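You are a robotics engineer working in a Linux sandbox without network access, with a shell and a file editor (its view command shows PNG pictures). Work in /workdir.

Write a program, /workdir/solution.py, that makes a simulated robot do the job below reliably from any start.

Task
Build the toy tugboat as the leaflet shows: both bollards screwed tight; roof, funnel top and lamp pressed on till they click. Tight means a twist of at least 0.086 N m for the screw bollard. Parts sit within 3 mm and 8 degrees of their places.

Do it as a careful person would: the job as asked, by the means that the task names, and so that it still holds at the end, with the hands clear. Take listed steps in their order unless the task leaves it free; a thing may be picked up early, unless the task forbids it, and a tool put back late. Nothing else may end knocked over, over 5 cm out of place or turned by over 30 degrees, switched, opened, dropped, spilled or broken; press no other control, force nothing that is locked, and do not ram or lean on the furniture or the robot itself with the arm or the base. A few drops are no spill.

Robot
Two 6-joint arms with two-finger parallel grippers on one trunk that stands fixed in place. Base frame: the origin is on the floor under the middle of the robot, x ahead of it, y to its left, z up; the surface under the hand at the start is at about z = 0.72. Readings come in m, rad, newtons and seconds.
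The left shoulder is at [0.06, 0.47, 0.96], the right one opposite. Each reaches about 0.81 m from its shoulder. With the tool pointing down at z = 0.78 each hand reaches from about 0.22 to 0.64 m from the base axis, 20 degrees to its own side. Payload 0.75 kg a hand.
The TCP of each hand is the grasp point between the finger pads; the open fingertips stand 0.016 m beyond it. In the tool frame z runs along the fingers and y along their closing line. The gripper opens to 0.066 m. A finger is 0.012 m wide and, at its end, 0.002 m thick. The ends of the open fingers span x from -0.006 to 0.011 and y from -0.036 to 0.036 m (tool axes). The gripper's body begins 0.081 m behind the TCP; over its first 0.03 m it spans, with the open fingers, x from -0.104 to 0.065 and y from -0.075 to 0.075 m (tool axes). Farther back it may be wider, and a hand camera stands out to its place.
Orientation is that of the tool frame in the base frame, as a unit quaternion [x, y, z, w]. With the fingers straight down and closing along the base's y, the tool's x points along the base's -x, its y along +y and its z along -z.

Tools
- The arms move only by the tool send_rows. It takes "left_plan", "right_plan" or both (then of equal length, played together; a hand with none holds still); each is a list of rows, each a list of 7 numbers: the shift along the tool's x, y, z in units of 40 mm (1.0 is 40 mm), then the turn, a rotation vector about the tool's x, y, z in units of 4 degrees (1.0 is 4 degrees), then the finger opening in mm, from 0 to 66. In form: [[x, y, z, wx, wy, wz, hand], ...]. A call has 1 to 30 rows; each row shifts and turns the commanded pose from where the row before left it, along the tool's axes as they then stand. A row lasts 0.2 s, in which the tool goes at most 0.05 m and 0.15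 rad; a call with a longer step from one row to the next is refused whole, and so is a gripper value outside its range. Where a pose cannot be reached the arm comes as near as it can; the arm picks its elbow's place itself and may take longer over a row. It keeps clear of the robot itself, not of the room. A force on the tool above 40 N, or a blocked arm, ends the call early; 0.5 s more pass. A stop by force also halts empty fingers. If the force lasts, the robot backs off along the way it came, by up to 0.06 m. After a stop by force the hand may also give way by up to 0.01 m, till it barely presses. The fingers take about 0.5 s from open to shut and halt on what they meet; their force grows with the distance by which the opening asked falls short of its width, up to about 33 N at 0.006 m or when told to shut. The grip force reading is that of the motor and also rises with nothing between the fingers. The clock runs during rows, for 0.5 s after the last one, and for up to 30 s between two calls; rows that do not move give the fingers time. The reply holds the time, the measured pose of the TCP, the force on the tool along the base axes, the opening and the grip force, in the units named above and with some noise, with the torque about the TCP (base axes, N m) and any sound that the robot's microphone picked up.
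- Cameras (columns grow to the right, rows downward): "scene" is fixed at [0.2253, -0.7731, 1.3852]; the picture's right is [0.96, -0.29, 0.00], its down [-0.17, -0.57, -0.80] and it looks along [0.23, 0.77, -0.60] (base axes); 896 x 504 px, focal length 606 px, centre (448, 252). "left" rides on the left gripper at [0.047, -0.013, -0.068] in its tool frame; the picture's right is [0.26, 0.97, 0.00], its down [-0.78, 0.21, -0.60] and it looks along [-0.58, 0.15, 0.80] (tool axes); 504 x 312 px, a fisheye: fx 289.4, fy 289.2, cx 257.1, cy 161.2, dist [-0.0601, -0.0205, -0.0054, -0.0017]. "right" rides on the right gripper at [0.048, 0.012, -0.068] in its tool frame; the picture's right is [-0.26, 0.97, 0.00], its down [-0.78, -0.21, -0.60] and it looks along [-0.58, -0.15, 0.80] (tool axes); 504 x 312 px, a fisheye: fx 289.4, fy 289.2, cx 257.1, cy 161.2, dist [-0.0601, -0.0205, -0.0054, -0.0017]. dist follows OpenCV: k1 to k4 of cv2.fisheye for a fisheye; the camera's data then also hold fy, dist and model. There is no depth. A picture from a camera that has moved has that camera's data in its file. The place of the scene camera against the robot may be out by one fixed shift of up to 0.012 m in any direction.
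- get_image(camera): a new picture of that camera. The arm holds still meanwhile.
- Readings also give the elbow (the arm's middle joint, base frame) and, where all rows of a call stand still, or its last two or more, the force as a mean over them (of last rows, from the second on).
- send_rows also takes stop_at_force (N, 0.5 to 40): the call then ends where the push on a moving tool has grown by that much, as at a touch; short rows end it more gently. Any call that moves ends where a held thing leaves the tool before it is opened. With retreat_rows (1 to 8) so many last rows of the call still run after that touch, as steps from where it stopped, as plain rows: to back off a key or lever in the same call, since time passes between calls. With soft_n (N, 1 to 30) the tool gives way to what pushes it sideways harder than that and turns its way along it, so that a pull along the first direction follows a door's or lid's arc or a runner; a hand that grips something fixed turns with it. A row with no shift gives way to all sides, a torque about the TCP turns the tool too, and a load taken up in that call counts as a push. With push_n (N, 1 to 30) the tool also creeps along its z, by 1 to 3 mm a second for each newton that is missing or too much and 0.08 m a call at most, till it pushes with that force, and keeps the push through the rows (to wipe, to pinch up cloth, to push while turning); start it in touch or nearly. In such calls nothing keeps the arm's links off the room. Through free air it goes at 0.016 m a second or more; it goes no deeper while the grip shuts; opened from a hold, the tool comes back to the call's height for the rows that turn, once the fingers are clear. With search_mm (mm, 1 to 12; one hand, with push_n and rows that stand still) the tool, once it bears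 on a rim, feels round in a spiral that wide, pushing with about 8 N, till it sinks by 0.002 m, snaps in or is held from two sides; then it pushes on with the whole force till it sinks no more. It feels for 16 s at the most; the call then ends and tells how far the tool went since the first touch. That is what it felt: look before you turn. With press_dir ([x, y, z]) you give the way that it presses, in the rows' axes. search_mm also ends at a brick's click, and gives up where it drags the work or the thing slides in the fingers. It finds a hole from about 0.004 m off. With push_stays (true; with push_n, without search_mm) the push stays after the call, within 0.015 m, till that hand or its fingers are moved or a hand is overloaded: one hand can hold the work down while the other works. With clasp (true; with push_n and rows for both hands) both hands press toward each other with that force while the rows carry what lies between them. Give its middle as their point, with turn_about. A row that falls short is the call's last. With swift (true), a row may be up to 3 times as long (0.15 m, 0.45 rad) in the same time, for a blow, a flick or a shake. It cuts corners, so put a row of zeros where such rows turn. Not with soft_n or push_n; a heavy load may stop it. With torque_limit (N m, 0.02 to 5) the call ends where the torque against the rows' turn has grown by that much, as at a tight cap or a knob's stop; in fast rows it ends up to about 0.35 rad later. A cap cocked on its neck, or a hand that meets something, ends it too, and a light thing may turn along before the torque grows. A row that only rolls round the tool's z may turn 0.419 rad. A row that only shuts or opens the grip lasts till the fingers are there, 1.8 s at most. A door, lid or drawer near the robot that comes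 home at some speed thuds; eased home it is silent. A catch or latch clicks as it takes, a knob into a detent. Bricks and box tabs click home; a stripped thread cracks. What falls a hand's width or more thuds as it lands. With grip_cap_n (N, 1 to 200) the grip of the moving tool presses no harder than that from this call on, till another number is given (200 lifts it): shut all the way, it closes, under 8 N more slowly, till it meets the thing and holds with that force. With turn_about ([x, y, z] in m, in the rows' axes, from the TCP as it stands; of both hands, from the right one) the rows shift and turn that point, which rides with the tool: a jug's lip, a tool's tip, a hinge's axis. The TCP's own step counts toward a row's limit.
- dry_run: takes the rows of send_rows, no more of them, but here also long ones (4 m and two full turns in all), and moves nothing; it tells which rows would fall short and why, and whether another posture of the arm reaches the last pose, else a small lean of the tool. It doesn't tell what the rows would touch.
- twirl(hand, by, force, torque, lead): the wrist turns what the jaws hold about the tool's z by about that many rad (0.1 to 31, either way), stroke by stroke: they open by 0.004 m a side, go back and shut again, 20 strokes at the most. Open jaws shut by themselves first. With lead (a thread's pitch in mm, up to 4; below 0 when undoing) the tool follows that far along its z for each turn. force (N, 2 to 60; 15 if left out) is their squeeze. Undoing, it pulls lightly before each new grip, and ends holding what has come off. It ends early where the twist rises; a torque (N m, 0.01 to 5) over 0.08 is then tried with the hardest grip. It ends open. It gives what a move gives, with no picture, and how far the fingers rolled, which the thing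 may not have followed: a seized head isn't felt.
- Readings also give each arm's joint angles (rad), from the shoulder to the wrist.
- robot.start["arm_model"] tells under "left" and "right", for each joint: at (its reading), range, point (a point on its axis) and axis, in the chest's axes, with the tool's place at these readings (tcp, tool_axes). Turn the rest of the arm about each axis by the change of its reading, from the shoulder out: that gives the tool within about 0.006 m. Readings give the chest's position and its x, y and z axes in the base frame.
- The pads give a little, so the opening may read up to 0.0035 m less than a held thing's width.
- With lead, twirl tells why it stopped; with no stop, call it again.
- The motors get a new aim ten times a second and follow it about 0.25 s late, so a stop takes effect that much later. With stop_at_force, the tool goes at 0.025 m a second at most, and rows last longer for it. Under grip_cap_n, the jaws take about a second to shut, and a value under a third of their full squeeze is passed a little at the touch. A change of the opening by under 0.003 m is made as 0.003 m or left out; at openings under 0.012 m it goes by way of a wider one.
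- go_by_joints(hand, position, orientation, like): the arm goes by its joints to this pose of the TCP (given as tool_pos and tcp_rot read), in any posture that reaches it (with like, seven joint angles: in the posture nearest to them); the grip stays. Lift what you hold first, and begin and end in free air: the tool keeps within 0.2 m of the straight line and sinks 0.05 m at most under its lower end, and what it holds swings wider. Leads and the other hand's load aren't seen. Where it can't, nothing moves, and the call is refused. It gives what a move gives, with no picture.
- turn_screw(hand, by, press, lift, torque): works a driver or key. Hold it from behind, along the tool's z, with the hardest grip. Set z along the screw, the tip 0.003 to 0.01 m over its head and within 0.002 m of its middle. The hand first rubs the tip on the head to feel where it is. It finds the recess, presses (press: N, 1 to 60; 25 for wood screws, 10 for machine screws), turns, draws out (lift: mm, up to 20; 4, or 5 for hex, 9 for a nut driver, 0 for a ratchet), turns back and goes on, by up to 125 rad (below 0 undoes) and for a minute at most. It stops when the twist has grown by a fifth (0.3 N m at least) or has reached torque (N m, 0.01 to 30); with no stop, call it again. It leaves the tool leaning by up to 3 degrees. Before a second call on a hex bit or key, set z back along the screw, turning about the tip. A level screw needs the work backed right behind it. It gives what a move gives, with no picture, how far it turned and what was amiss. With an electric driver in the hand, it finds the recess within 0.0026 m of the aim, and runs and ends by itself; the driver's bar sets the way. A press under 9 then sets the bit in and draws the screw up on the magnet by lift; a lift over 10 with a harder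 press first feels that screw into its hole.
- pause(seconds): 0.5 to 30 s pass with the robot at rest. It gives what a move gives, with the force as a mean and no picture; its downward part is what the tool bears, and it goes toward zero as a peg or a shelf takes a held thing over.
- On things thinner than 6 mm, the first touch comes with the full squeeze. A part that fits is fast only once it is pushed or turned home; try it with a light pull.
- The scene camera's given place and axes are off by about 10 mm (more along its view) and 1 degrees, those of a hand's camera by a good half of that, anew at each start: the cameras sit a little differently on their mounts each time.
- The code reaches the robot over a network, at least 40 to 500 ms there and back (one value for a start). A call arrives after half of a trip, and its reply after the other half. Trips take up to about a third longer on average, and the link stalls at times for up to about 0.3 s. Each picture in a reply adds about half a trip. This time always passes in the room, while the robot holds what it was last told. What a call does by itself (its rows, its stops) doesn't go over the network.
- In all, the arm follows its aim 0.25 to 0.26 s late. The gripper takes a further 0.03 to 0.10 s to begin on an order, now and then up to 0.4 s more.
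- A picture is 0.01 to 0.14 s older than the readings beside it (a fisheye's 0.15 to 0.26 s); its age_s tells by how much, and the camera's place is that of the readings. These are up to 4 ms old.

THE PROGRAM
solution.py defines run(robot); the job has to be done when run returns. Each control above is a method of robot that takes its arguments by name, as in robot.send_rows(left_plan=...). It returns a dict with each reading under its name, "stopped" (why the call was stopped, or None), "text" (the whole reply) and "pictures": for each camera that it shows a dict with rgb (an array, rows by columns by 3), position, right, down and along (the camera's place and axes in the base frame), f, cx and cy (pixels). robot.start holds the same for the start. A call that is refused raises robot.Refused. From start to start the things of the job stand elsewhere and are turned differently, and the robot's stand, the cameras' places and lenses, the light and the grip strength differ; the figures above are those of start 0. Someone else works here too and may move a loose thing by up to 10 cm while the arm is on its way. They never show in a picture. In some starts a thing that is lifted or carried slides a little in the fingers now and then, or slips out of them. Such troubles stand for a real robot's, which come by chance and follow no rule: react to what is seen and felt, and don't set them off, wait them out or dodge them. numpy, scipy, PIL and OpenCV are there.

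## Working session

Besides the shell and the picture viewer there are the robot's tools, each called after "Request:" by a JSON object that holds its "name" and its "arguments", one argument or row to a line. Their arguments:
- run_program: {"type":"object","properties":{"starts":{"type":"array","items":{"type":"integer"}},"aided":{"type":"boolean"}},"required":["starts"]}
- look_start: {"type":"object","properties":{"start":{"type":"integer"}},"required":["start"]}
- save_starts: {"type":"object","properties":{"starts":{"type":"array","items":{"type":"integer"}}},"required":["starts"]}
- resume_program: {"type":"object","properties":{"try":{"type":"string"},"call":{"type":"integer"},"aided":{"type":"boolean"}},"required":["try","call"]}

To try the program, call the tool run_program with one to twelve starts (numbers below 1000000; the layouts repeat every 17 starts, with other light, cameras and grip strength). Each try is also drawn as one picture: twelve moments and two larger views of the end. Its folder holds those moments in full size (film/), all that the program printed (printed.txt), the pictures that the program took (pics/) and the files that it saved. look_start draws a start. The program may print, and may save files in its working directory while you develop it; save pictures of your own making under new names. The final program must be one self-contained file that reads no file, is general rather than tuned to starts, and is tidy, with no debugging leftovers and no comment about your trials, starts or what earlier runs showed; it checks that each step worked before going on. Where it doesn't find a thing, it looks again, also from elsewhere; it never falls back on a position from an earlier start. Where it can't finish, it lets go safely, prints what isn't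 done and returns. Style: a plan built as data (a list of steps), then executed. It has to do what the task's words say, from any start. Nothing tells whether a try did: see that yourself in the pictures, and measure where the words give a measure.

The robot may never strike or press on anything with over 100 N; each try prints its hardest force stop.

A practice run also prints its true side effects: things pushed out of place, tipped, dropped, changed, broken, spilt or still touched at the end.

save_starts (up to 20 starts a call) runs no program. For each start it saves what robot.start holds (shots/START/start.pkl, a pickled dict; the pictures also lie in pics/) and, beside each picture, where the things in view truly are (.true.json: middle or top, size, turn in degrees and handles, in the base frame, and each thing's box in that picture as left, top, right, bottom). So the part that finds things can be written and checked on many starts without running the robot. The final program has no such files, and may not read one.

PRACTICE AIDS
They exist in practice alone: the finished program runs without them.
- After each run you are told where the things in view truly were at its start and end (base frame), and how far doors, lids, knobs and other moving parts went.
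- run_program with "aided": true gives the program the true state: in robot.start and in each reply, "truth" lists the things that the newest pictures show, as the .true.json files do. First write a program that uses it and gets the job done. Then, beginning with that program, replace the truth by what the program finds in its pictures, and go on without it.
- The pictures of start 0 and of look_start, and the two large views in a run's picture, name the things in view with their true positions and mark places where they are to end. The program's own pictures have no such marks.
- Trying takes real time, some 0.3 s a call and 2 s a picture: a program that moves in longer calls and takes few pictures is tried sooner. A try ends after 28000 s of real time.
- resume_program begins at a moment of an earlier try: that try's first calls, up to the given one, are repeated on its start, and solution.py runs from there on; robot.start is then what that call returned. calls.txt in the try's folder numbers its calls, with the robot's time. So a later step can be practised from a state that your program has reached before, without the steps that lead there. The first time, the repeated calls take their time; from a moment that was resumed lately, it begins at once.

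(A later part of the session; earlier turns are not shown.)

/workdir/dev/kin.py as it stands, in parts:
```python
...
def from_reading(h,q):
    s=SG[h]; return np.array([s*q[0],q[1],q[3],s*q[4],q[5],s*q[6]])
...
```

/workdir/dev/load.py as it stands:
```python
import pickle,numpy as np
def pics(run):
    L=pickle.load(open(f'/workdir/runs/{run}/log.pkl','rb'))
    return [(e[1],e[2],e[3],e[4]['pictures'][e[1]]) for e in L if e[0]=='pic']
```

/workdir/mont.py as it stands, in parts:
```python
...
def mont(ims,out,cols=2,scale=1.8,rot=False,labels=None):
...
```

View /workdir/v/a.png

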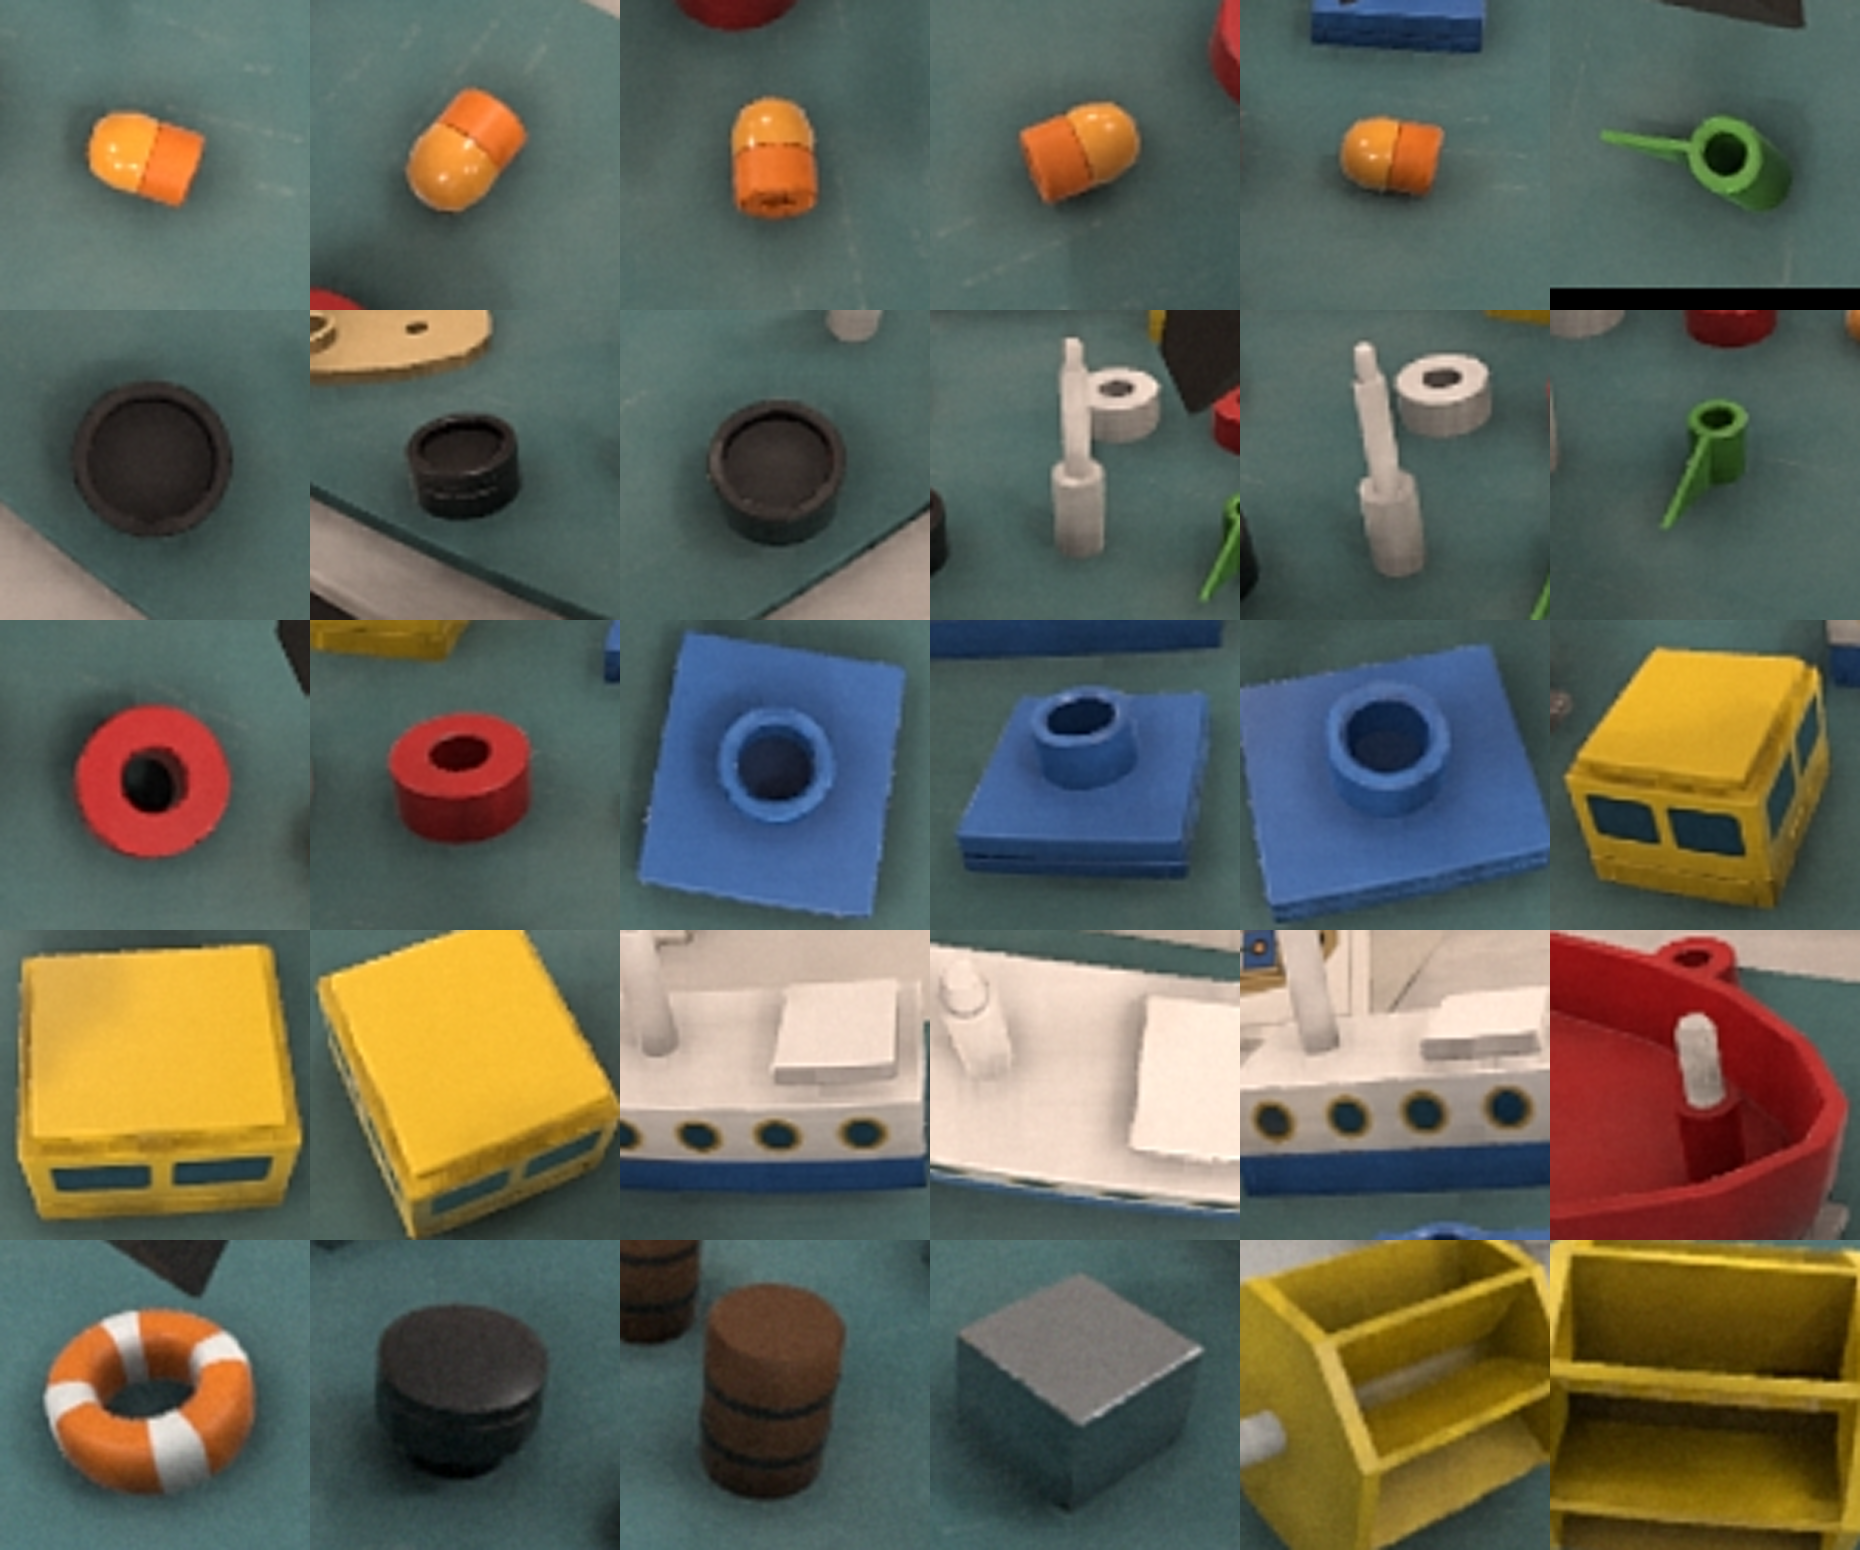

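```bash
cd /workdir/dev; cat > t1.py <<'EOF'
from load import *; from kin import *
from scipy.optimize import least_squares
import cv2
L=pickle.load(open('../runs/004_start16/log.pkl','rb'))
def proj(p,Xc):
    r=np.hypot(Xc[:,0],Xc[:,1]); th=np.arctan2(r,Xc[:,2]); k=p['dist']; t2=th*th
    td=th*(1+t2*(k[0]+t2*(k[1]+t2*(k[2]+t2*k[3]))))
    return np.c_[p['cx']+p['f']*td*Xc[:,0]/r,p['cy']+p['fy']*td*Xc[:,1]/r]
for e in L:
    if e[0]!='pic': continue
    p=e[4]['pictures']['right']; Rc=np.c_[p['right'],p['down'],p['along']]
    T=[t for t in e[4]['truth'] if 'box' in t and max(t['size'])<0.05 and t['box'][0]>1 and t['box'][1]>1 and t['box'][2]<502 and t['box'][3]<310]
    if len(T)<3: continue
    X=np.array([t['centre'] for t in T]); U=np.array([[(t['box'][0]+t['box'][2])/2,(t['box'][1]+t['box'][3])/2] for t in T])
    def f(x):
        R=Rot.from_rotvec(x[3:]).as_matrix()@Rc
        return np.r_[(proj(p,(X-p['position']-x[:3])@R)-U).ravel(),x[:3]/0.005,x[3:]/0.1]
    s=least_squares(f,np.zeros(6),loss='soft_l1')
    print(e[2],len(T),from_reading('right',e[3]['right_joint angles']).round(2),(s.x[:3]*1000).round(1),np.degrees(s.x[3:]).round(1),np.abs(s.fun[:-6]).mean().round(1))
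EOF
python3 t1.py
```

```text
(no output)
```

```bash
cd /workdir/dev; python3 -c "
import pickle
L=pickle.load(open('../runs/004_start16/log.pkl','rb'))
e=[e for e in L if e[0]=='pic'][19]
print(e[4].keys(), e[4]['pictures']['right'].keys()); print(e[4]['truth'][:8])
"; ls ../runs/004_start16/pics | head; cat ../runs/004_start16/pics/0[5-6]*right.json | head -c 600
```

```text
dict_keys(['stopped', 'text', 'taken', 'truth', 'pictures']) dict_keys(['position', 'right', 'down', 'along', 'f', 'cx', 'cy', 'fy', 'dist', 'model', 'age_s', 'rgb'])
[{'name': 'ballast weight', 'centre': [0.61, 0.374, 0.738], 'size': [0.028, 0.028, 0.02], 'yaw': -38.0, 'tilt': 0, 'foot_top_z': [0.728, 0.748]}, {'name': 'ballast weight', 'centre': [0.455, 0.238, 0.738], 'size': [0.028, 0.028, 0.02], 'yaw': -154.0, 'tilt': 0, 'foot_top_z': [0.728, 0.748]}, {'name': 'toy tug deck', 'centre': [0.355, 0.035, 0.737], 'size': [0.27, 0.116, 0.019], 'yaw': -89.0, 'tilt': 0, 'foot_top_z': [0.728, 0.747]}, {'name': 'toy tug cabin', 'centre': [0.575, -0.23, 0.771], 'size': [0.1, 0.056, 0.087], 'yaw': -88.0, 'tilt': 0, 'foot_top_z': [0.728, 0.815]}, {'name': 'wheelhouse', 'centre': [0.485, -0.17, 0.746], 'size': [0.042, 0.048, 0.036], 'yaw': -88.0, 'tilt': 0, 'foot_top_z': [0.728, 0.764]}, {'name': 'red funnel ring', 'centre': [0.609, -0.025, 0.735], 'size': [0.03, 0.03, 0.014], 'yaw': 11.0, 'tilt': 0, 'foot_top_z': [0.728, 0.742]}, {'name': 'white funnel ring', 'centre': [0.394, -0.168, 0.735], 'size': [0.03, 0.03, 0.014], 'yaw': 168.0, 'tilt': 0, 'foot_top_z': [0.728, 0.742]}, {'name': 'red funnel ring', 'centre': [0.405, -0.217, 0.735], 'size': [0.03, 0.03, 0.014], 'yaw': -95.0, 'tilt': 0, 'foot_top_z': [0.728, 0.742]}]
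000_left.json
000_left.png
000_right.json
000_right.png
000_scene.json
000_scene.png
006_right.json
006_right.png
012_right.json
012_right.png
{"position": [0.2874, -0.2387, 0.9307], "right": [-0.4409, 0.8918, -0.1018], "down": [0.8313, 0.4485, 0.3285], "along": [0.3386, 0.0603, -0.939], "f": 289.4, "cx": 257.1, "cy": 161.2, "fy": 289.2, "dist": [-0.0601, -0.0205, -0.0054, -0.0017], "model": "fisheye", "age_s": 0.19}{"position": [0.1475, -0.3421, 0.8827], "right": [-0.4497, 0.8859, 0.114], "down": [0.3731, 0.0704, 0.9251], "along": [0.8115, 0.4586, -0.3622], "f": 289.4, "cx": 257.1, "cy": 161.2, "fy": 289.2, "dist": [-0.0601, -0.0205, -0.0054, -0.0017], "model": "fisheye", "age_s": 0.164}{"position": [0.262, -0.1727, 0.9229], "right"
```

```bash
cd /workdir/dev; cat > geo.py <<'EOF'
import cv2
import numpy as np
from scipy.spatial.transform import Rotation

# ---------------------------------------------------------------- rigid motions

MM = 0.001
UP = np.array([0.0, 0.0, 1.0])


def rot_x(a):
    c, s = np.cos(a), np.sin(a)
    return np.array([[1, 0, 0], [0, c, -s], [0, s, c]])


def rot_y(a):
    c, s = np.cos(a), np.sin(a)
    return np.array([[c, 0, s], [0, 1, 0], [-s, 0, c]])


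def rot_z(a):
    c, s = np.cos(a), np.sin(a)
    return np.array([[c, -s, 0], [s, c, 0], [0, 0, 1]])


def rot_of(vector):
    return cv2.Rodrigues(np.asarray(vector, float))[0]


def vector_of(rot):
    skew = np.array([rot[2, 1] - rot[1, 2], rot[0, 2] - rot[2, 0], rot[1, 0] - rot[0, 1]]) / 2
    sine, cosine = np.linalg.norm(skew), (np.trace(rot) - 1) / 2
    if cosine < -0.9:
        return Rotation.from_matrix(rot).as_rotvec()
    return skew * (np.arctan2(sine, cosine) / sine if sine > 1e-12 else 1.0)


def frame(position=(0, 0, 0), rot=None):
    pose = np.eye(4)
    pose[:3, 3] = position
    if rot is not None:
        pose[:3, :3] = rot
    return pose


def inverse(pose):
    return frame(-pose[:3, :3].T @ pose[:3, 3], pose[:3, :3].T)


def carry(pose, points):
    return np.asarray(points) @ pose[:3, :3].T + pose[:3, 3]


def nudge(step):
    """The pose of a shift (first three numbers) and a turn (last three)."""
    return frame(step[:3], rot_of(step[3:6]))


def step_of(pose):
    return np.concatenate([pose[:3, 3], vector_of(pose[:3, :3])])


def shifted(pose, by):
    return frame(pose[:3, 3] + by, pose[:3, :3])


def unit(vectors):
    vectors = np.asarray(vectors, float)
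    return vectors / np.maximum(np.linalg.norm(vectors, axis=-1, keepdims=True), 1e-12)


def wrap(angle, period=2 * np.pi):
    return (angle + period / 2) % period - period / 2


def heading(pose):
    return np.arctan2(pose[1, 0], pose[0, 0])


def lean(pose):
    return np.arccos(np.clip(pose[2, 2], -1, 1))


def cross(a, b):
    return np.stack([a[..., 1] * b[..., 2] - a[..., 2] * b[..., 1], a[..., 2] * b[..., 0] - a[..., 0] * b[..., 2],
                     a[..., 0] * b[..., 1] - a[..., 1] * b[..., 0]], -1)


# ---------------------------------------------------------------- shapes

class Shape:
    """A rigid body made of coloured four-cornered faces; it is built in millimetres."""

    def __init__(self):
        self.vertices, self.quads, self.colours, self.smooth, self.marks = [], [], [], [], []

    def loft(self, rings, colours, caps=(True, True), smooth=False):
        """Skin a sequence of counter-clockwise rings of points, given from the bottom up."""
        count, base = len(rings[0]), len(self.vertices)
        if not isinstance(colours, list):
            colours = [colours] * max(len(rings) - 1, 1)
        for ring in rings:
            self.vertices.extend(ring)
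        for k in range(len(rings) - 1):
            low, high = base + k * count, base + (k + 1) * count
            for i in range(count):
                j = (i + 1) % count
                self._face([low + i, low + j, high + j, high + i], colours[k], smooth)
        if caps[0]:
            self._fan([base + i for i in range(count)][::-1], colours[0])
        if caps[1]:
            self._fan([base + (len(rings) - 1) * count + i for i in range(count)], colours[-1])
        return self

    def _face(self, quad, colour, smooth=False):
        self.quads.append(quad)
        self.colours.append(colour)
        self.smooth.append(smooth)

    def _fan(self, loop, colour):
        for i in range(1, len(loop) - 1, 2):
            self._face([loop[0], loop[i], loop[i + 1], loop[min(i + 2, len(loop) - 1)]], colour)

    def prism(self, outline, low, high, colour, at=None):
        rings = [np.column_stack([outline, np.full(len(outline), z)]) for z in (low, high)]
        return self.loft(rings if at is None else [carry(at, ring) for ring in rings], colour)

    def box(self, x, y, z, colour, at=None):
        return self.prism([(x[0], y[0]), (x[1], y[0]), (x[1], y[1]), (x[0], y[1])], z[0], z[1], colour, at)

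    def turned(self, profile, colours, at=None, caps=(True, True), sides=24, smooth=False):
        """A body of revolution about z, from (radius, height) pairs."""
        angles = np.arange(sides) * 2 * np.pi / sides
        grow = 1 + (np.pi / sides) ** 2 / 3
        rings = [np.column_stack([r * grow * np.cos(angles), r * grow * np.sin(angles), np.full(sides, z)])
                 for r, z in profile]
        return self.loft(rings if at is None else [carry(at, ring) for ring in rings], colours, caps, smooth)

    def tube(self, inner, outer, low, high, colour, at=None):
        profile = [(inner, low), (outer, low), (outer, high), (inner, high), (inner, low)]
        return self.turned(profile, colour, at, caps=(False, False))

    def patch(self, outline, at, colour):
        """A flat print on the plane z = 0 of the frame `at`."""
        return self.loft([carry(at, np.column_stack([outline, np.full(len(outline), 0.03)]))], colour, (False, True))

    def done(self):
        self.vertices = np.array(self.vertices, float) * MM
        self.quads, self.smooth = np.array(self.quads), np.array(self.smooth)
        self.colours = np.array([PAINTS[c] for c in self.colours], np.float32)
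        corners = self.vertices[self.quads]
        self.normals = unit(cross(corners[:, 2] - corners[:, 0], corners[:, 3] - corners[:, 1]))
        self.low, self.high = self.vertices.min(0), self.vertices.max(0)
        self.middle = (self.low + self.high) / 2
        self.radius = np.linalg.norm(self.vertices - self.middle, axis=1).max()
        twin = np.unique(np.round(self.vertices, 7), axis=0, return_index=True, return_inverse=True)
        same = twin[1][twin[2].ravel()]
        faces_at = {}
        for face, quad in enumerate(same[self.quads]):
            for a, b in zip(quad, np.roll(quad, -1)):
                if a != b:
                    faces_at.setdefault((min(a, b), max(a, b)), []).append(face)
        self.edges = np.array(list(faces_at))
        self.beside = np.array([(faces[0], faces[-1]) for faces in faces_at.values()])
        a, b = self.beside.T
        bent = (self.normals[a] * self.normals[b]).sum(1) < np.cos(np.radians(28))
        self.sharp = (a == b) | (bent & ~(self.smooth[a] & self.smooth[b])) | (self.colours[a] != self.colours[b]).any(1)
        return self

    def cast(self, eye, rays):
        """Distance and face of the first hit of each ray from `eye` (inf and -1 for none)."""
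        depth, which = np.full(len(rays), np.inf), np.full(len(rays), -1)
        towards = self.middle - eye
        along = rays @ towards
        near = np.flatnonzero((towards @ towards - np.maximum(along, 0) ** 2) < self.radius ** 2 * 1.01)
        corners = self.vertices[self.quads] - eye
        offset = (corners[:, 0] * self.normals).sum(1)
        front = np.flatnonzero(offset < 0)
        if not len(near) or not len(front):
            return depth, which
        corners = corners[front]
        walls = unit(cross(np.roll(corners, -1, 1), corners)).astype(np.float32).transpose(1, 2, 0)
        for start in range(0, len(near), 4000):
            chunk = near[start:start + 4000]
            some = rays[chunk].astype(np.float32)
            inside = some @ walls[0] >= -1e-6
            for wall in walls[1:]:
                inside &= some @ wall >= -1e-6
            ray, face = np.nonzero(inside)
            ray, face = chunk[ray], front[face]
            reach = offset[face] / np.minimum((rays[ray] * self.normals[face]).sum(1), -1e-9)
            order = np.argsort(-reach)
            depth[ray[order]], which[ray[order]] = reach[order], face[order]
        return depth, which

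    def outline(self, eye, spacing):
        """Points on the creases and contours that face `eye`, `spacing` radians apart, as (edge, fraction)."""
        front = ((eye - self.vertices[self.quads[:, 0]]) * self.normals).sum(1) > 0
        a, b = front[self.beside.T]
        shown = np.flatnonzero((self.sharp & (a | b)) | (a != b))
        ends = self.vertices[self.edges[shown]] - eye
        span = np.linalg.norm(unit(ends[:, 0]) - unit(ends[:, 1]), axis=1) / spacing
        total = np.cumsum(span)
        marks = np.arange(0.5, total[-1], 1.0) if len(total) else np.zeros(0)
        index = np.searchsorted(total, marks)
        return shown[index], 1 - (total[index] - marks) / np.maximum(span[index], 1e-9)

    def on_edges(self, edge, fraction):
        a, b = self.vertices[self.edges[edge, 0]], self.vertices[self.edges[edge, 1]]
        return a + (b - a) * fraction[:, None], unit(b - a)


PAINTS = {
    "red": (175, 45, 48), "tan": (205, 175, 120), "white": (215, 210, 205), "blue": (62, 105, 180),
    "yellow": (220, 180, 40), "black": (52, 50, 52), "steel": (125, 125, 130), "brown": (110, 72, 48),
    "orange": (225, 115, 45), "amber": (235, 160, 65), "green": (75, 150, 60), "teal": (68, 108, 108),
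    "glass": (40, 75, 95), "table": (200, 196, 192), "finger": (36, 35, 35), "hoop": (35, 35, 35),
    "hole": (45, 55, 55), "brass": (170, 135, 55),
}
EOF
cat > vis.py <<'EOF'
from geo import *
# ---------------------------------------------------------------- pictures

class Picture:
    """One picture of a hand camera with its fisheye lens."""

    def __init__(self, data):
        self.rgb = data["rgb"].astype(np.float32)
        self.soft = cv2.GaussianBlur(self.rgb, (0, 0), 0.6)
        self.size = np.array(self.rgb.shape[1::-1])
        self.focal = np.array([data["f"], data["fy"]])
        self.centre = np.array([data["cx"], data["cy"]])
        self.dist = np.array(data["dist"])
        self.given = frame(data["position"], Rotation.from_matrix(
            np.column_stack([data["right"], data["down"], data["along"]])).as_matrix())
        self.angles = np.linspace(0, 1.35, 600)
        self.bent = self._bend(self.angles)

    def _bend(self, angle):
        k, square = self.dist, angle * angle
        return angle * (1 + square * (k[0] + square * (k[1] + square * (k[2] + square * k[3]))))

    def project(self, points):
        """Pixels of points given in the camera's frame."""
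        off_axis = np.maximum(np.hypot(points[..., 0], points[..., 1]), 1e-9)
        angle = np.arctan2(off_axis, points[..., 2])
        bent = np.where(angle < 1.3, self._bend(np.minimum(angle, 1.3)), angle)
        return self.centre + self.focal * points[..., :2] * (bent / off_axis)[..., None]

    def rays(self, pixels):
        flat = (np.asarray(pixels, float) - self.centre) / self.focal
        bent = np.maximum(np.linalg.norm(flat, axis=-1), 1e-9)
        angle = np.interp(bent, self.bent, self.angles)
        return np.concatenate([flat * (np.sin(angle) / bent)[..., None], np.cos(angle)[..., None]], -1)

    def holds(self, pixels, margin=2.0):
        framed = ((pixels >= margin) & (pixels <= self.size - 1 - margin)).all(-1)
        return framed & (np.linalg.norm((pixels - self.centre) / self.focal, axis=-1) < 0.93)

    def colours(self, pixels):
        pixels = np.asarray(pixels, np.float32)
        flat = pixels.reshape(-1, 2)
        padded = np.zeros((-(-len(flat) // 256) * 256 + 256, 2), np.float32)
        padded[:len(flat)] = flat
        found = cv2.remap(self.soft, padded.reshape(-1, 256, 2), None, cv2.INTER_CUBIC, borderMode=cv2.BORDER_REPLICATE)
        return found.reshape(-1, 3)[:len(flat)].reshape(pixels.shape[:-1] + (3,))


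def render(camera, bodies, rays):
    """Depth, body index and shaded colour that a camera would see along its rays; bodies are (shape, pose)."""
    depth, owner = np.full(len(rays), np.inf), np.full(len(rays), -1)
    colour = np.tile(np.array(PAINTS["table"], np.float32), (len(rays), 1))
    for index, (shape, pose) in enumerate(bodies):
        local = inverse(pose) @ camera
        reach, face = shape.cast(local[:3, 3], rays @ local[:3, :3].T)
        nearer = np.flatnonzero(reach < depth)
        upward = shape.normals[face[nearer]] @ pose[2, :3]
        depth[nearer], owner[nearer] = reach[nearer], index
        colour[nearer] = shape.colours[face[nearer]] * (0.72 + 0.28 * upward)[:, None]
    return depth, owner, colour


class Edges:
    """Points on the visible edges of one body in one picture, and where the picture shows them."""

    def __init__(self, **fields):
        self.__dict__.update(fields)

    def only(self, keep):
        return Edges(**{k: v[keep] if isinstance(v, np.ndarray) else v for k, v in self.__dict__.items()})


def expected_edges(picture, camera, bodies, wanted, spacing=4.0, guard=None):
    """For each wanted body, its edges that should show, with the colour step expected across them."""
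    found = []
    for index in wanted:
        shape, pose = bodies[index]
        local = inverse(camera) @ pose
        edge, fraction = shape.outline(inverse(local)[:3, 3], spacing / picture.focal[0])
        points, tangents = shape.on_edges(edge, fraction)
        seen = carry(local, points)
        pixels = picture.project(seen)
        along = unit(picture.project(carry(local, points + tangents * 1e-4)) - pixels)
        edges = Edges(body=index, edge=edge, fraction=fraction, points=points, pixels=pixels,
                      normals=along[:, ::-1] * (1, -1), depth=np.linalg.norm(seen, axis=1))
        keep = picture.holds(pixels, 3.0) & (seen[:, 2] > 0)
        if guard is not None:
            cell = np.clip(np.round(pixels).astype(int), 0, picture.size - 1)
            keep &= ~guard[cell[:, 1], cell[:, 0]]
        found.append(edges.only(keep))
    if not found:
        return []
    probes = np.concatenate([e.pixels[:, None] + e.normals[:, None] * np.array([-1.3, -0.25, 0.25, 1.3])[:, None]
                             for e in found])
    depth, owner, colour = render(camera, bodies, picture.rays(probes.reshape(-1, 2)))
    depth, owner, colour = depth.reshape(-1, 4), owner.reshape(-1, 4), colour.reshape(-1, 4, 3)
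    start = 0
    for k, edges in enumerate(found):
        part = slice(start, start + len(edges.depth))
        start = part.stop
        beyond, mine = depth[part] - edges.depth[:, None], owner[part] == edges.body
        slack = 0.0008 + 0.012 * edges.depth[:, None]
        touching = (mine & (np.abs(beyond) < 2 * slack))[:, 1:3].any(1)
        open_view = (beyond[:, 1:3].max(1) > -0.5 * slack[:, 0]) & ((beyond > -slack) | mine).all(1)
        gap = np.clip(np.minimum(beyond[:, 2], 1) - np.minimum(beyond[:, 1], 1), -0.008, 0.008) / 0.008
        gap = np.where(np.abs(gap) > 0.3, gap, 0)[:, None]
        before, after = colour[part, 0] * (1 + 0.2 * np.minimum(gap, 0)), colour[part, 3] * (1 - 0.2 * np.maximum(gap, 0))
        edges.step, edges.border = after - before, mine[:, 0] != mine[:, 3]
        plain = (np.abs(colour[part, 0] - colour[part, 1]).max(1) < 25) & (np.abs(colour[part, 2] - colour[part, 3]).max(1) < 25)
        edges.plain = plain
        found[k] = edges.only(touching & open_view & (np.linalg.norm(edges.step, axis=1) > 14))
    return found


def match_edges(picture, edges, reach):
    """Search across each expected edge for the colour step that suits it best."""
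    steps = np.arange(-reach - 1.0, reach + 1.01, 0.5)
    lines = edges.pixels[:, None] + edges.normals[:, None] * steps[:, None]
    side = edges.normals[:, None, ::-1] * (1, -1)
    profile = (picture.colours(lines - side) + picture.colours(lines) + picture.colours(lines + side)) / 3
    slope = profile[:, 2:] - profile[:, :-2]
    steps = steps[1:-1]
    way = unit(edges.step)[:, None]
    rise = (slope * way).sum(2)
    stray = np.linalg.norm(slope - rise[..., None] * way, axis=2)
    peak = np.zeros_like(rise, bool)
    peak[:, 1:-1] = (rise[:, 1:-1] >= rise[:, :-2]) & (rise[:, 1:-1] > rise[:, 2:])
    due = np.linalg.norm(edges.step, axis=1)[:, None] * 0.3
    merit = np.minimum(rise - 0.5 * stray, due + 0.2 * rise) * np.exp(-0.5 * (steps / (0.8 * reach)) ** 2)
    merit = np.where(peak & picture.holds(lines[:, 1:-1], 1.0), merit, -1)
    best = np.clip(merit.argmax(1), 1, len(steps) - 2)
    row = np.arange(len(best))
    low, top, high = rise[row, best - 1], rise[row, best], rise[row, best + 1]
    offset = steps[best] + 0.25 * np.clip((low - high) / np.minimum(low - 2 * top + high, -1e-6), -1, 1)
    edges.offset = offset
    edges.target = edges.pixels + edges.normals * offset[:, None]
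    edges.weight = np.where((merit[row, best] > 0) & (top > np.maximum(2.0, 0.2 * due[:, 0])), top ** 2 / (top ** 2 + 64), 0)
    edges.weight *= np.where(edges.plain, 1, 0.4)
    return edges


def edge_terms(picture, local, edges, scale):
    """Residuals in pixels, their derivatives by a small motion of the body in its own frame, and robust weights."""
    seen = carry(local, edges.points)
    pixels = picture.project(seen)
    miss = ((pixels - edges.target) * edges.normals).sum(1)
    slope = np.stack([((picture.project(seen + 1e-6 * axis) - pixels) * edges.normals).sum(1) / 1e-6
                      for axis in local[:3, :3].T], 1)
    weight = edges.weight / (1 + (miss / scale) ** 2) ** 2
    return miss, np.hstack([slope, cross(edges.points, slope)]), weight
EOF
cat > draw.py <<'EOF'
from vis import *
def overlay(pic,camera,bodies,wanted=None,scale=2,reach=None,spacing=2.0,guard=None):
    im=cv2.resize(np.ascontiguousarray(np.clip(pic.rgb,0,255).astype(np.uint8)[:,:,::-1]),None,fx=scale,fy=scale,interpolation=cv2.INTER_CUBIC)
    if wanted is None: wanted=range(len(bodies))
    for e in expected_edges(pic,camera,bodies,wanted,spacing,guard):
        if reach: match_edges(pic,e,reach)
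        for i,p in enumerate(e.pixels):
            q=((p+0.5)*scale-0.5)
            col=(0,255,0)
            if reach: col=(0,0,255) if e.weight[i]==0 else (0,255,0) if abs(e.offset[i])<0.7 else (255,0,255)
            x,y=int(round(q[0])),int(round(q[1]))
            im[y,x]=col
            if scale>=3: im[y:y+2,x:x+2]=col
    return im
def synth(pic,camera,bodies):
    u,v=np.meshgrid(np.arange(pic.size[0]),np.arange(pic.size[1]))
    d,o,c=render(camera,bodies,pic.rays(np.c_[u.ravel(),v.ravel()]))
    return np.clip(c,0,255).reshape(pic.size[1],pic.size[0],3).astype(np.uint8)[:,:,::-1]
def ortho(pic,camera,T,xr,yr,res):
    """view of plane z=0 of frame T; image right = +x, up = +y"""
    xs=np.arange(xr[0],xr[1],res); ys=np.arange(yr[1],yr[0],-res)
    X,Y=np.meshgrid(xs,ys); P=np.stack([X,Y,0*X],-1)
    px=pic.project(carry(inverse(camera)@T,P)).astype(np.float32)
    return cv2.remap(np.clip(pic.rgb,0,255).astype(np.uint8)[:,:,::-1].copy(),px,None,cv2.INTER_CUBIC)
def grid(im,xr,yr,res,step=0.01):
    im=im.copy()
    for x in np.arange(np.ceil(xr[0]/step)*step,xr[1],step):
        u=int(round((x-xr[0])/res)); cv2.putText(im,str(int(round(x*1000))),(u-10,12),0,0.35,(0,255,255),1)
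        for y in np.arange(np.ceil(yr[0]/step)*step,yr[1],step):
            v=int(round((yr[1]-y)/res)); cv2.drawMarker(im,(u,v),(255,255,0),cv2.MARKER_CROSS,3)
    for y in np.arange(np.ceil(yr[0]/step)*step,yr[1],step):
        cv2.putText(im,str(int(round(y*1000))),(0,int(round((yr[1]-y)/res))+4),0,0.35,(0,255,255),1)
    return im
EOF
cat > t2.py <<'EOF'
from load import *; from draw import *; import sys; sys.path.insert(0,'..'); from mont import mont
import json
def simple():
    S={}
    S['weight']=Shape().box((-14,14),(-14,14),(0,20),'steel').done()
    S['red']=Shape().tube(6.5,15,0,14,'red').done(); S['white']=Shape().tube(6.5,15,0,14,'white').done()
    S['barrel']=Shape().turned([(10,0),(10,28)],'brown').done()
    S['house']=Shape().box((-21,21),(-24,24),(0,33),'yellow').done()
    S['cabin']=Shape().box((-50,50),(-28,28),(0,36),'white').done()
    S['life']=Shape().turned([(11+5*np.sin(a),5.3-5*np.cos(a)) for a in np.linspace(0,2*np.pi,13)],'orange',caps=(False,False),smooth=True).done()
    S['boll']=Shape().turned([(13,10),(13,19)],'black').done()
    S['deck']=Shape().box((-135,135),(-58,58),(0,4),'tan').done()
    return S
N={'ballast weight':'weight','red funnel ring':'red','white funnel ring':'white','toy barrel':'barrel','wheelhouse':'house','toy tug cabin':'cabin','life ring':'life','screw bollard':'boll'}
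if __name__=='__main__':
    S=simple()
    B=[(S[N[t['name']]],frame(t['centre'][:2]+[0.728],rot_z(np.radians(t['yaw'])))) for t in json.load(open('../shots/16/pics/000_scene.true.json'))['things'] if t['name'] in N]
    P=pics('004_start16'); Q=pics('003_start16')
    ims=[]
    for p in [P[20],P[22],P[33],P[30],Q[56],Q[62],Q[68],Q[73]]:
        pic=Picture(p[3]); ims.append(overlay(pic,pic.given,B,spacing=1))
    mont(ims,'../v/a.png',2,0.9)
EOF
python3 t2.py
```

```text
(no output)
```

View /workdir/v/a.png

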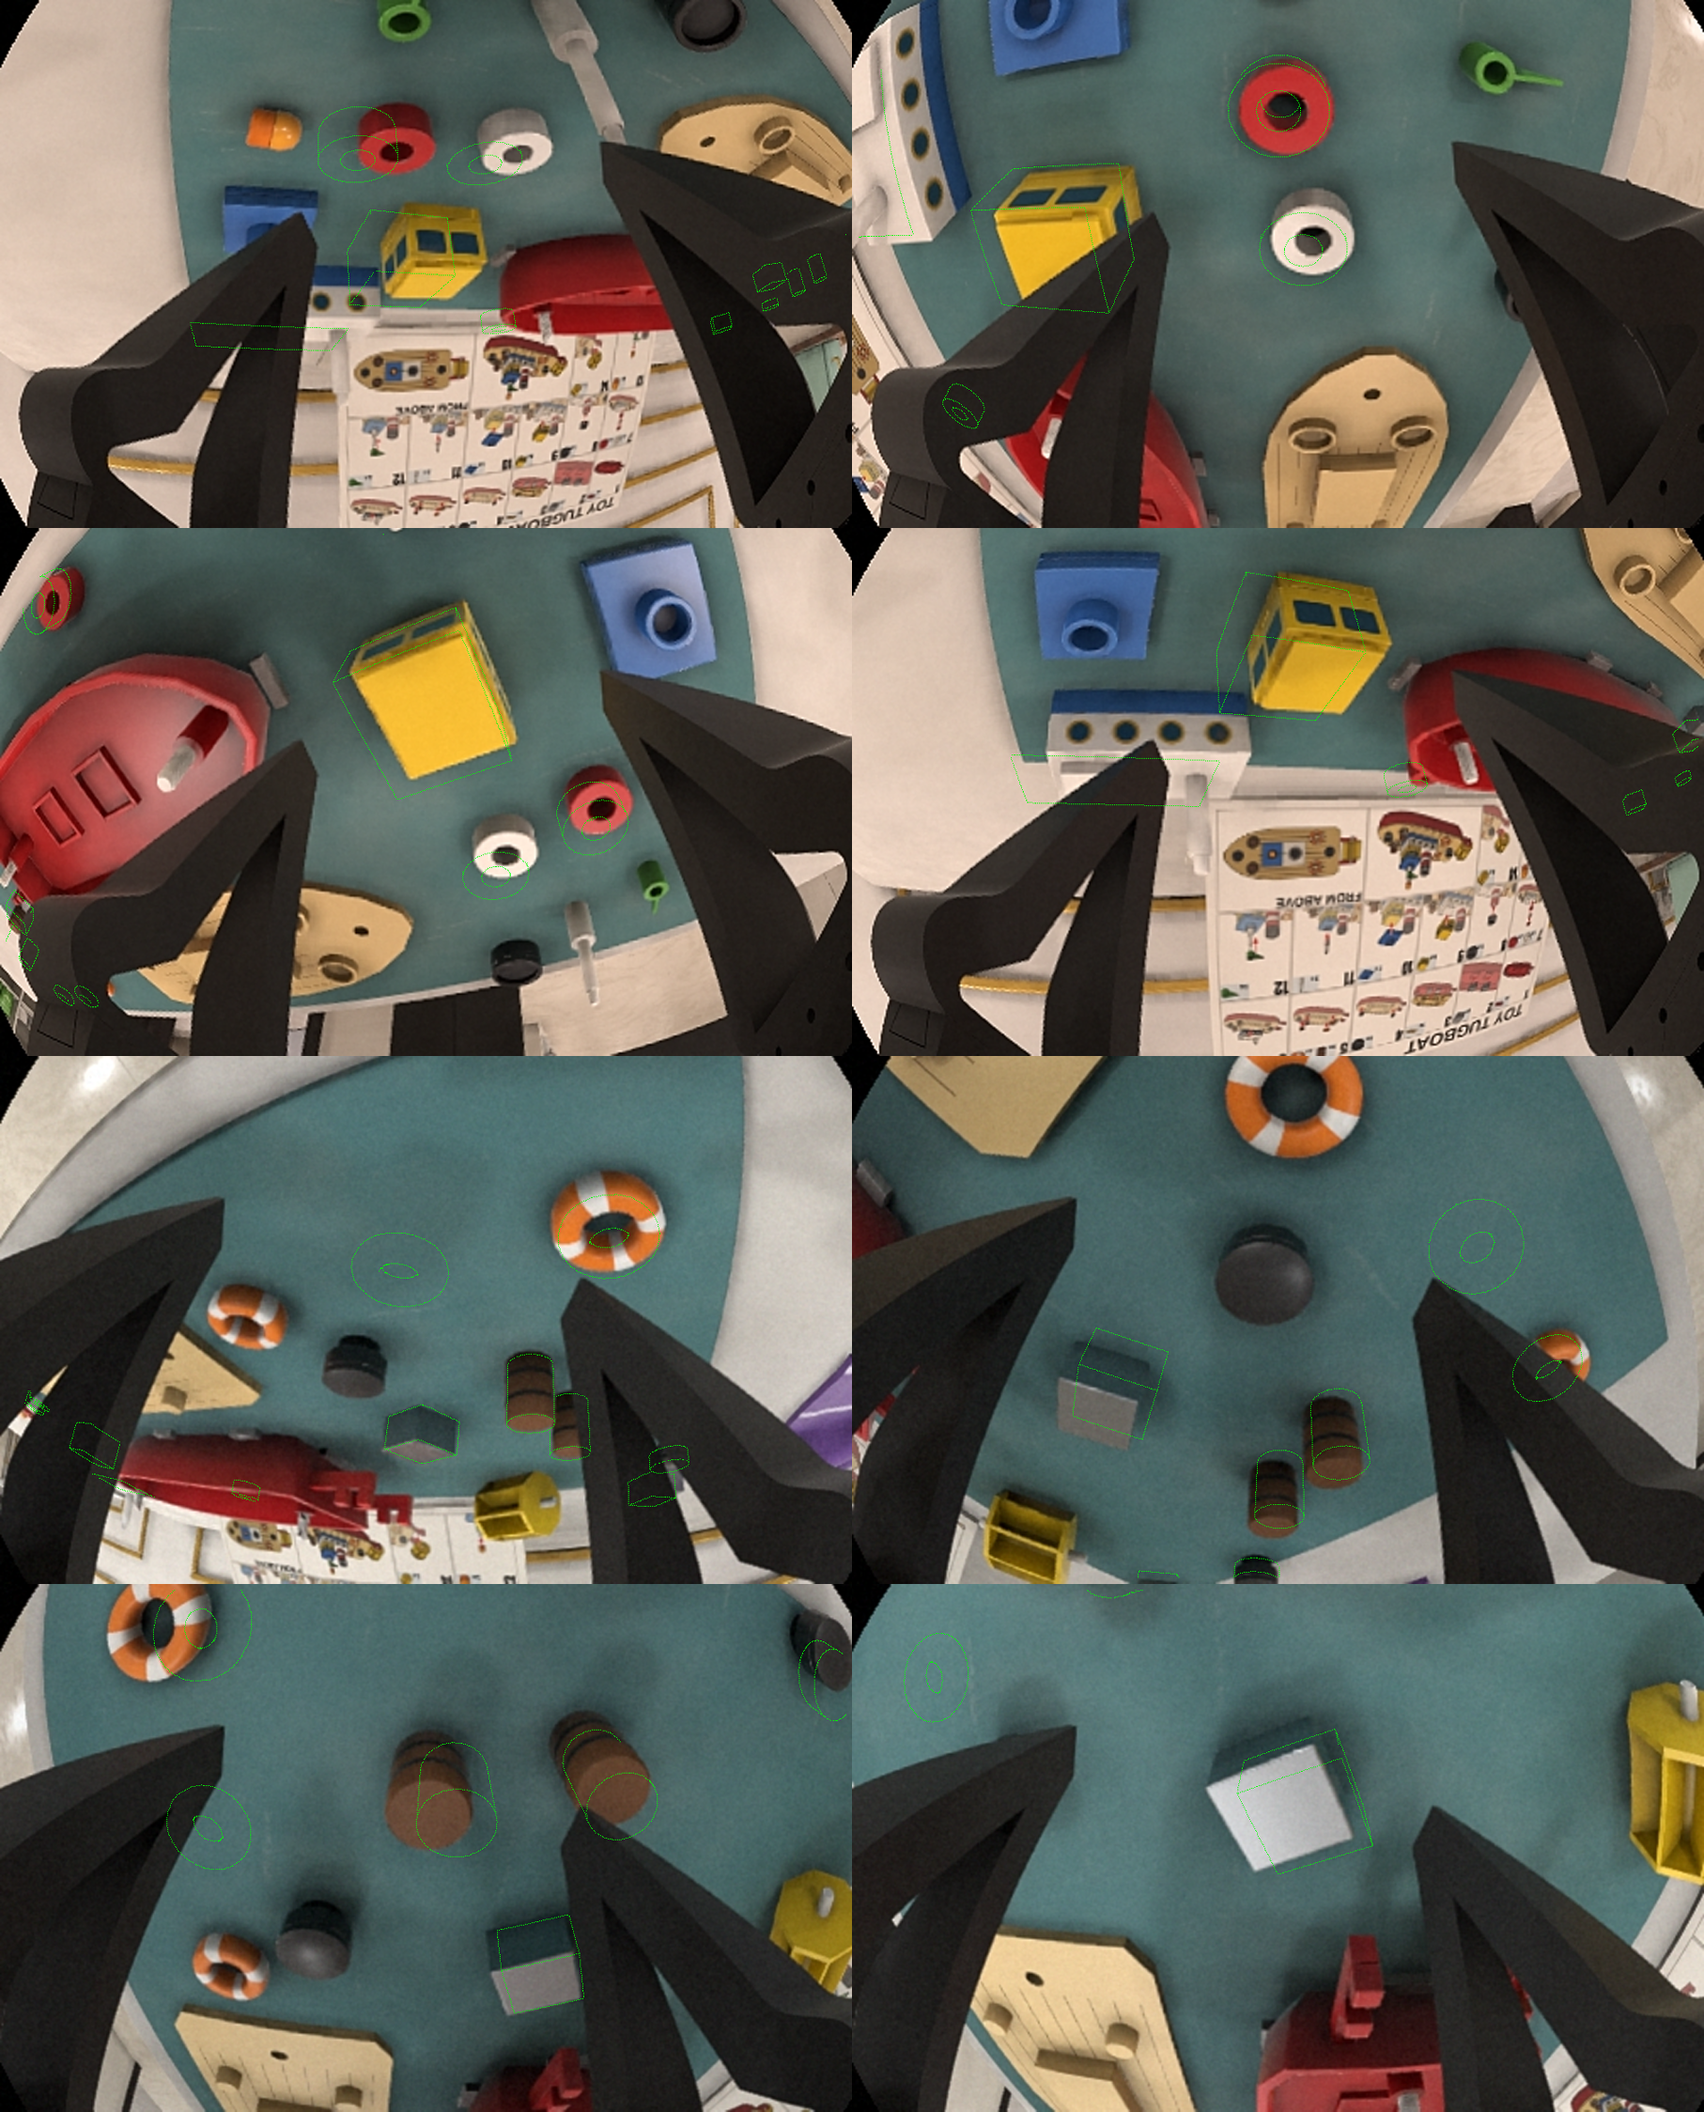

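```bash
cd /workdir/dev; cat > t3.py <<'EOF'
from t2 import *
from scipy.optimize import least_squares
class Pin(Picture):
    def __init__(s,d):
        d=dict(d); d['fy']=d['f']; d['dist']=[0,0,0,0]; Picture.__init__(s,d)
    def project(s,P): return s.centre+s.focal*P[...,:2]/np.maximum(P[...,2:],1e-6)
    def rays(s,px):
        f=(np.asarray(px,float)-s.centre)/s.focal; return unit(np.concatenate([f,np.ones(f.shape[:-1]+(1,))],-1))
    def holds(s,px,margin=2): return ((px>=margin)&(px<=s.size-1-margin)).all(-1)
S=simple()
def scene(s):
    d=pickle.load(open(f'../shots/{s}/start.pkl','rb')); pic=Pin(d['pictures']['scene'])
    T=json.load(open(f'../shots/{s}/pics/000_scene.true.json'))['things']
    TT=[t for t in T if 'box' in t and max(t['size'])<0.05]
    X=np.array([t['centre'] for t in TT]); U=np.array([[(t['box'][0]+t['box'][2])/2,(t['box'][1]+t['box'][3])/2] for t in TT])
    r=least_squares(lambda x:np.r_[(pic.project(carry(inverse(pic.given@nudge(x)),X))-U).ravel(),x[:3]/0.01,x[3:]/0.02],np.zeros(6),loss='soft_l1')
    cam=pic.given@nudge(r.x)
    B=[(S[N[t['name']]],frame(t['centre'][:2]+[0.728],rot_z(np.radians(t['yaw'])))) for t in T if t['name'] in N]
    for reach in (3,2,2):
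        H=np.diag([1e4]*3+[2500]*3); b=np.zeros(6)
        for e in expected_edges(pic,cam,B,range(len(B)),2):
            if len(e.depth)==0: continue
            match_edges(pic,e,reach); e.points=carry(B[e.body][1],e.points)
            m,J,w=edge_terms(pic,inverse(cam),e,1.0); H=H+J.T@(J*w[:,None]); b+=J.T@(w*m)
        cam=inverse(inverse(cam)@nudge(-np.linalg.solve(H,b)))
    deck=[t for t in T if t['name']=='toy tug deck'][0]
    return pic,cam,deck
if __name__=='__main__':
    ims=[]
    for s,z,dx in [(5,0.732,0),(16,0.732,0),(16,0.766,0.16),(9,0.766,0.16)]:
        pic,cam,deck=scene(s)
        T=frame([deck['centre'][0]+dx,deck['centre'][1],z],rot_z(np.radians(-89 if dx==0 else -90)))
        xr,yr=(-0.19,0.16),(-0.08,0.08)
        ims.append(grid(ortho(pic,cam,T,xr,yr,0.00035),xr,yr,0.00035))
    mont(ims,'../v/a.png',2,0.95)
EOF
python3 t3.py
```

```text
(no output)
```

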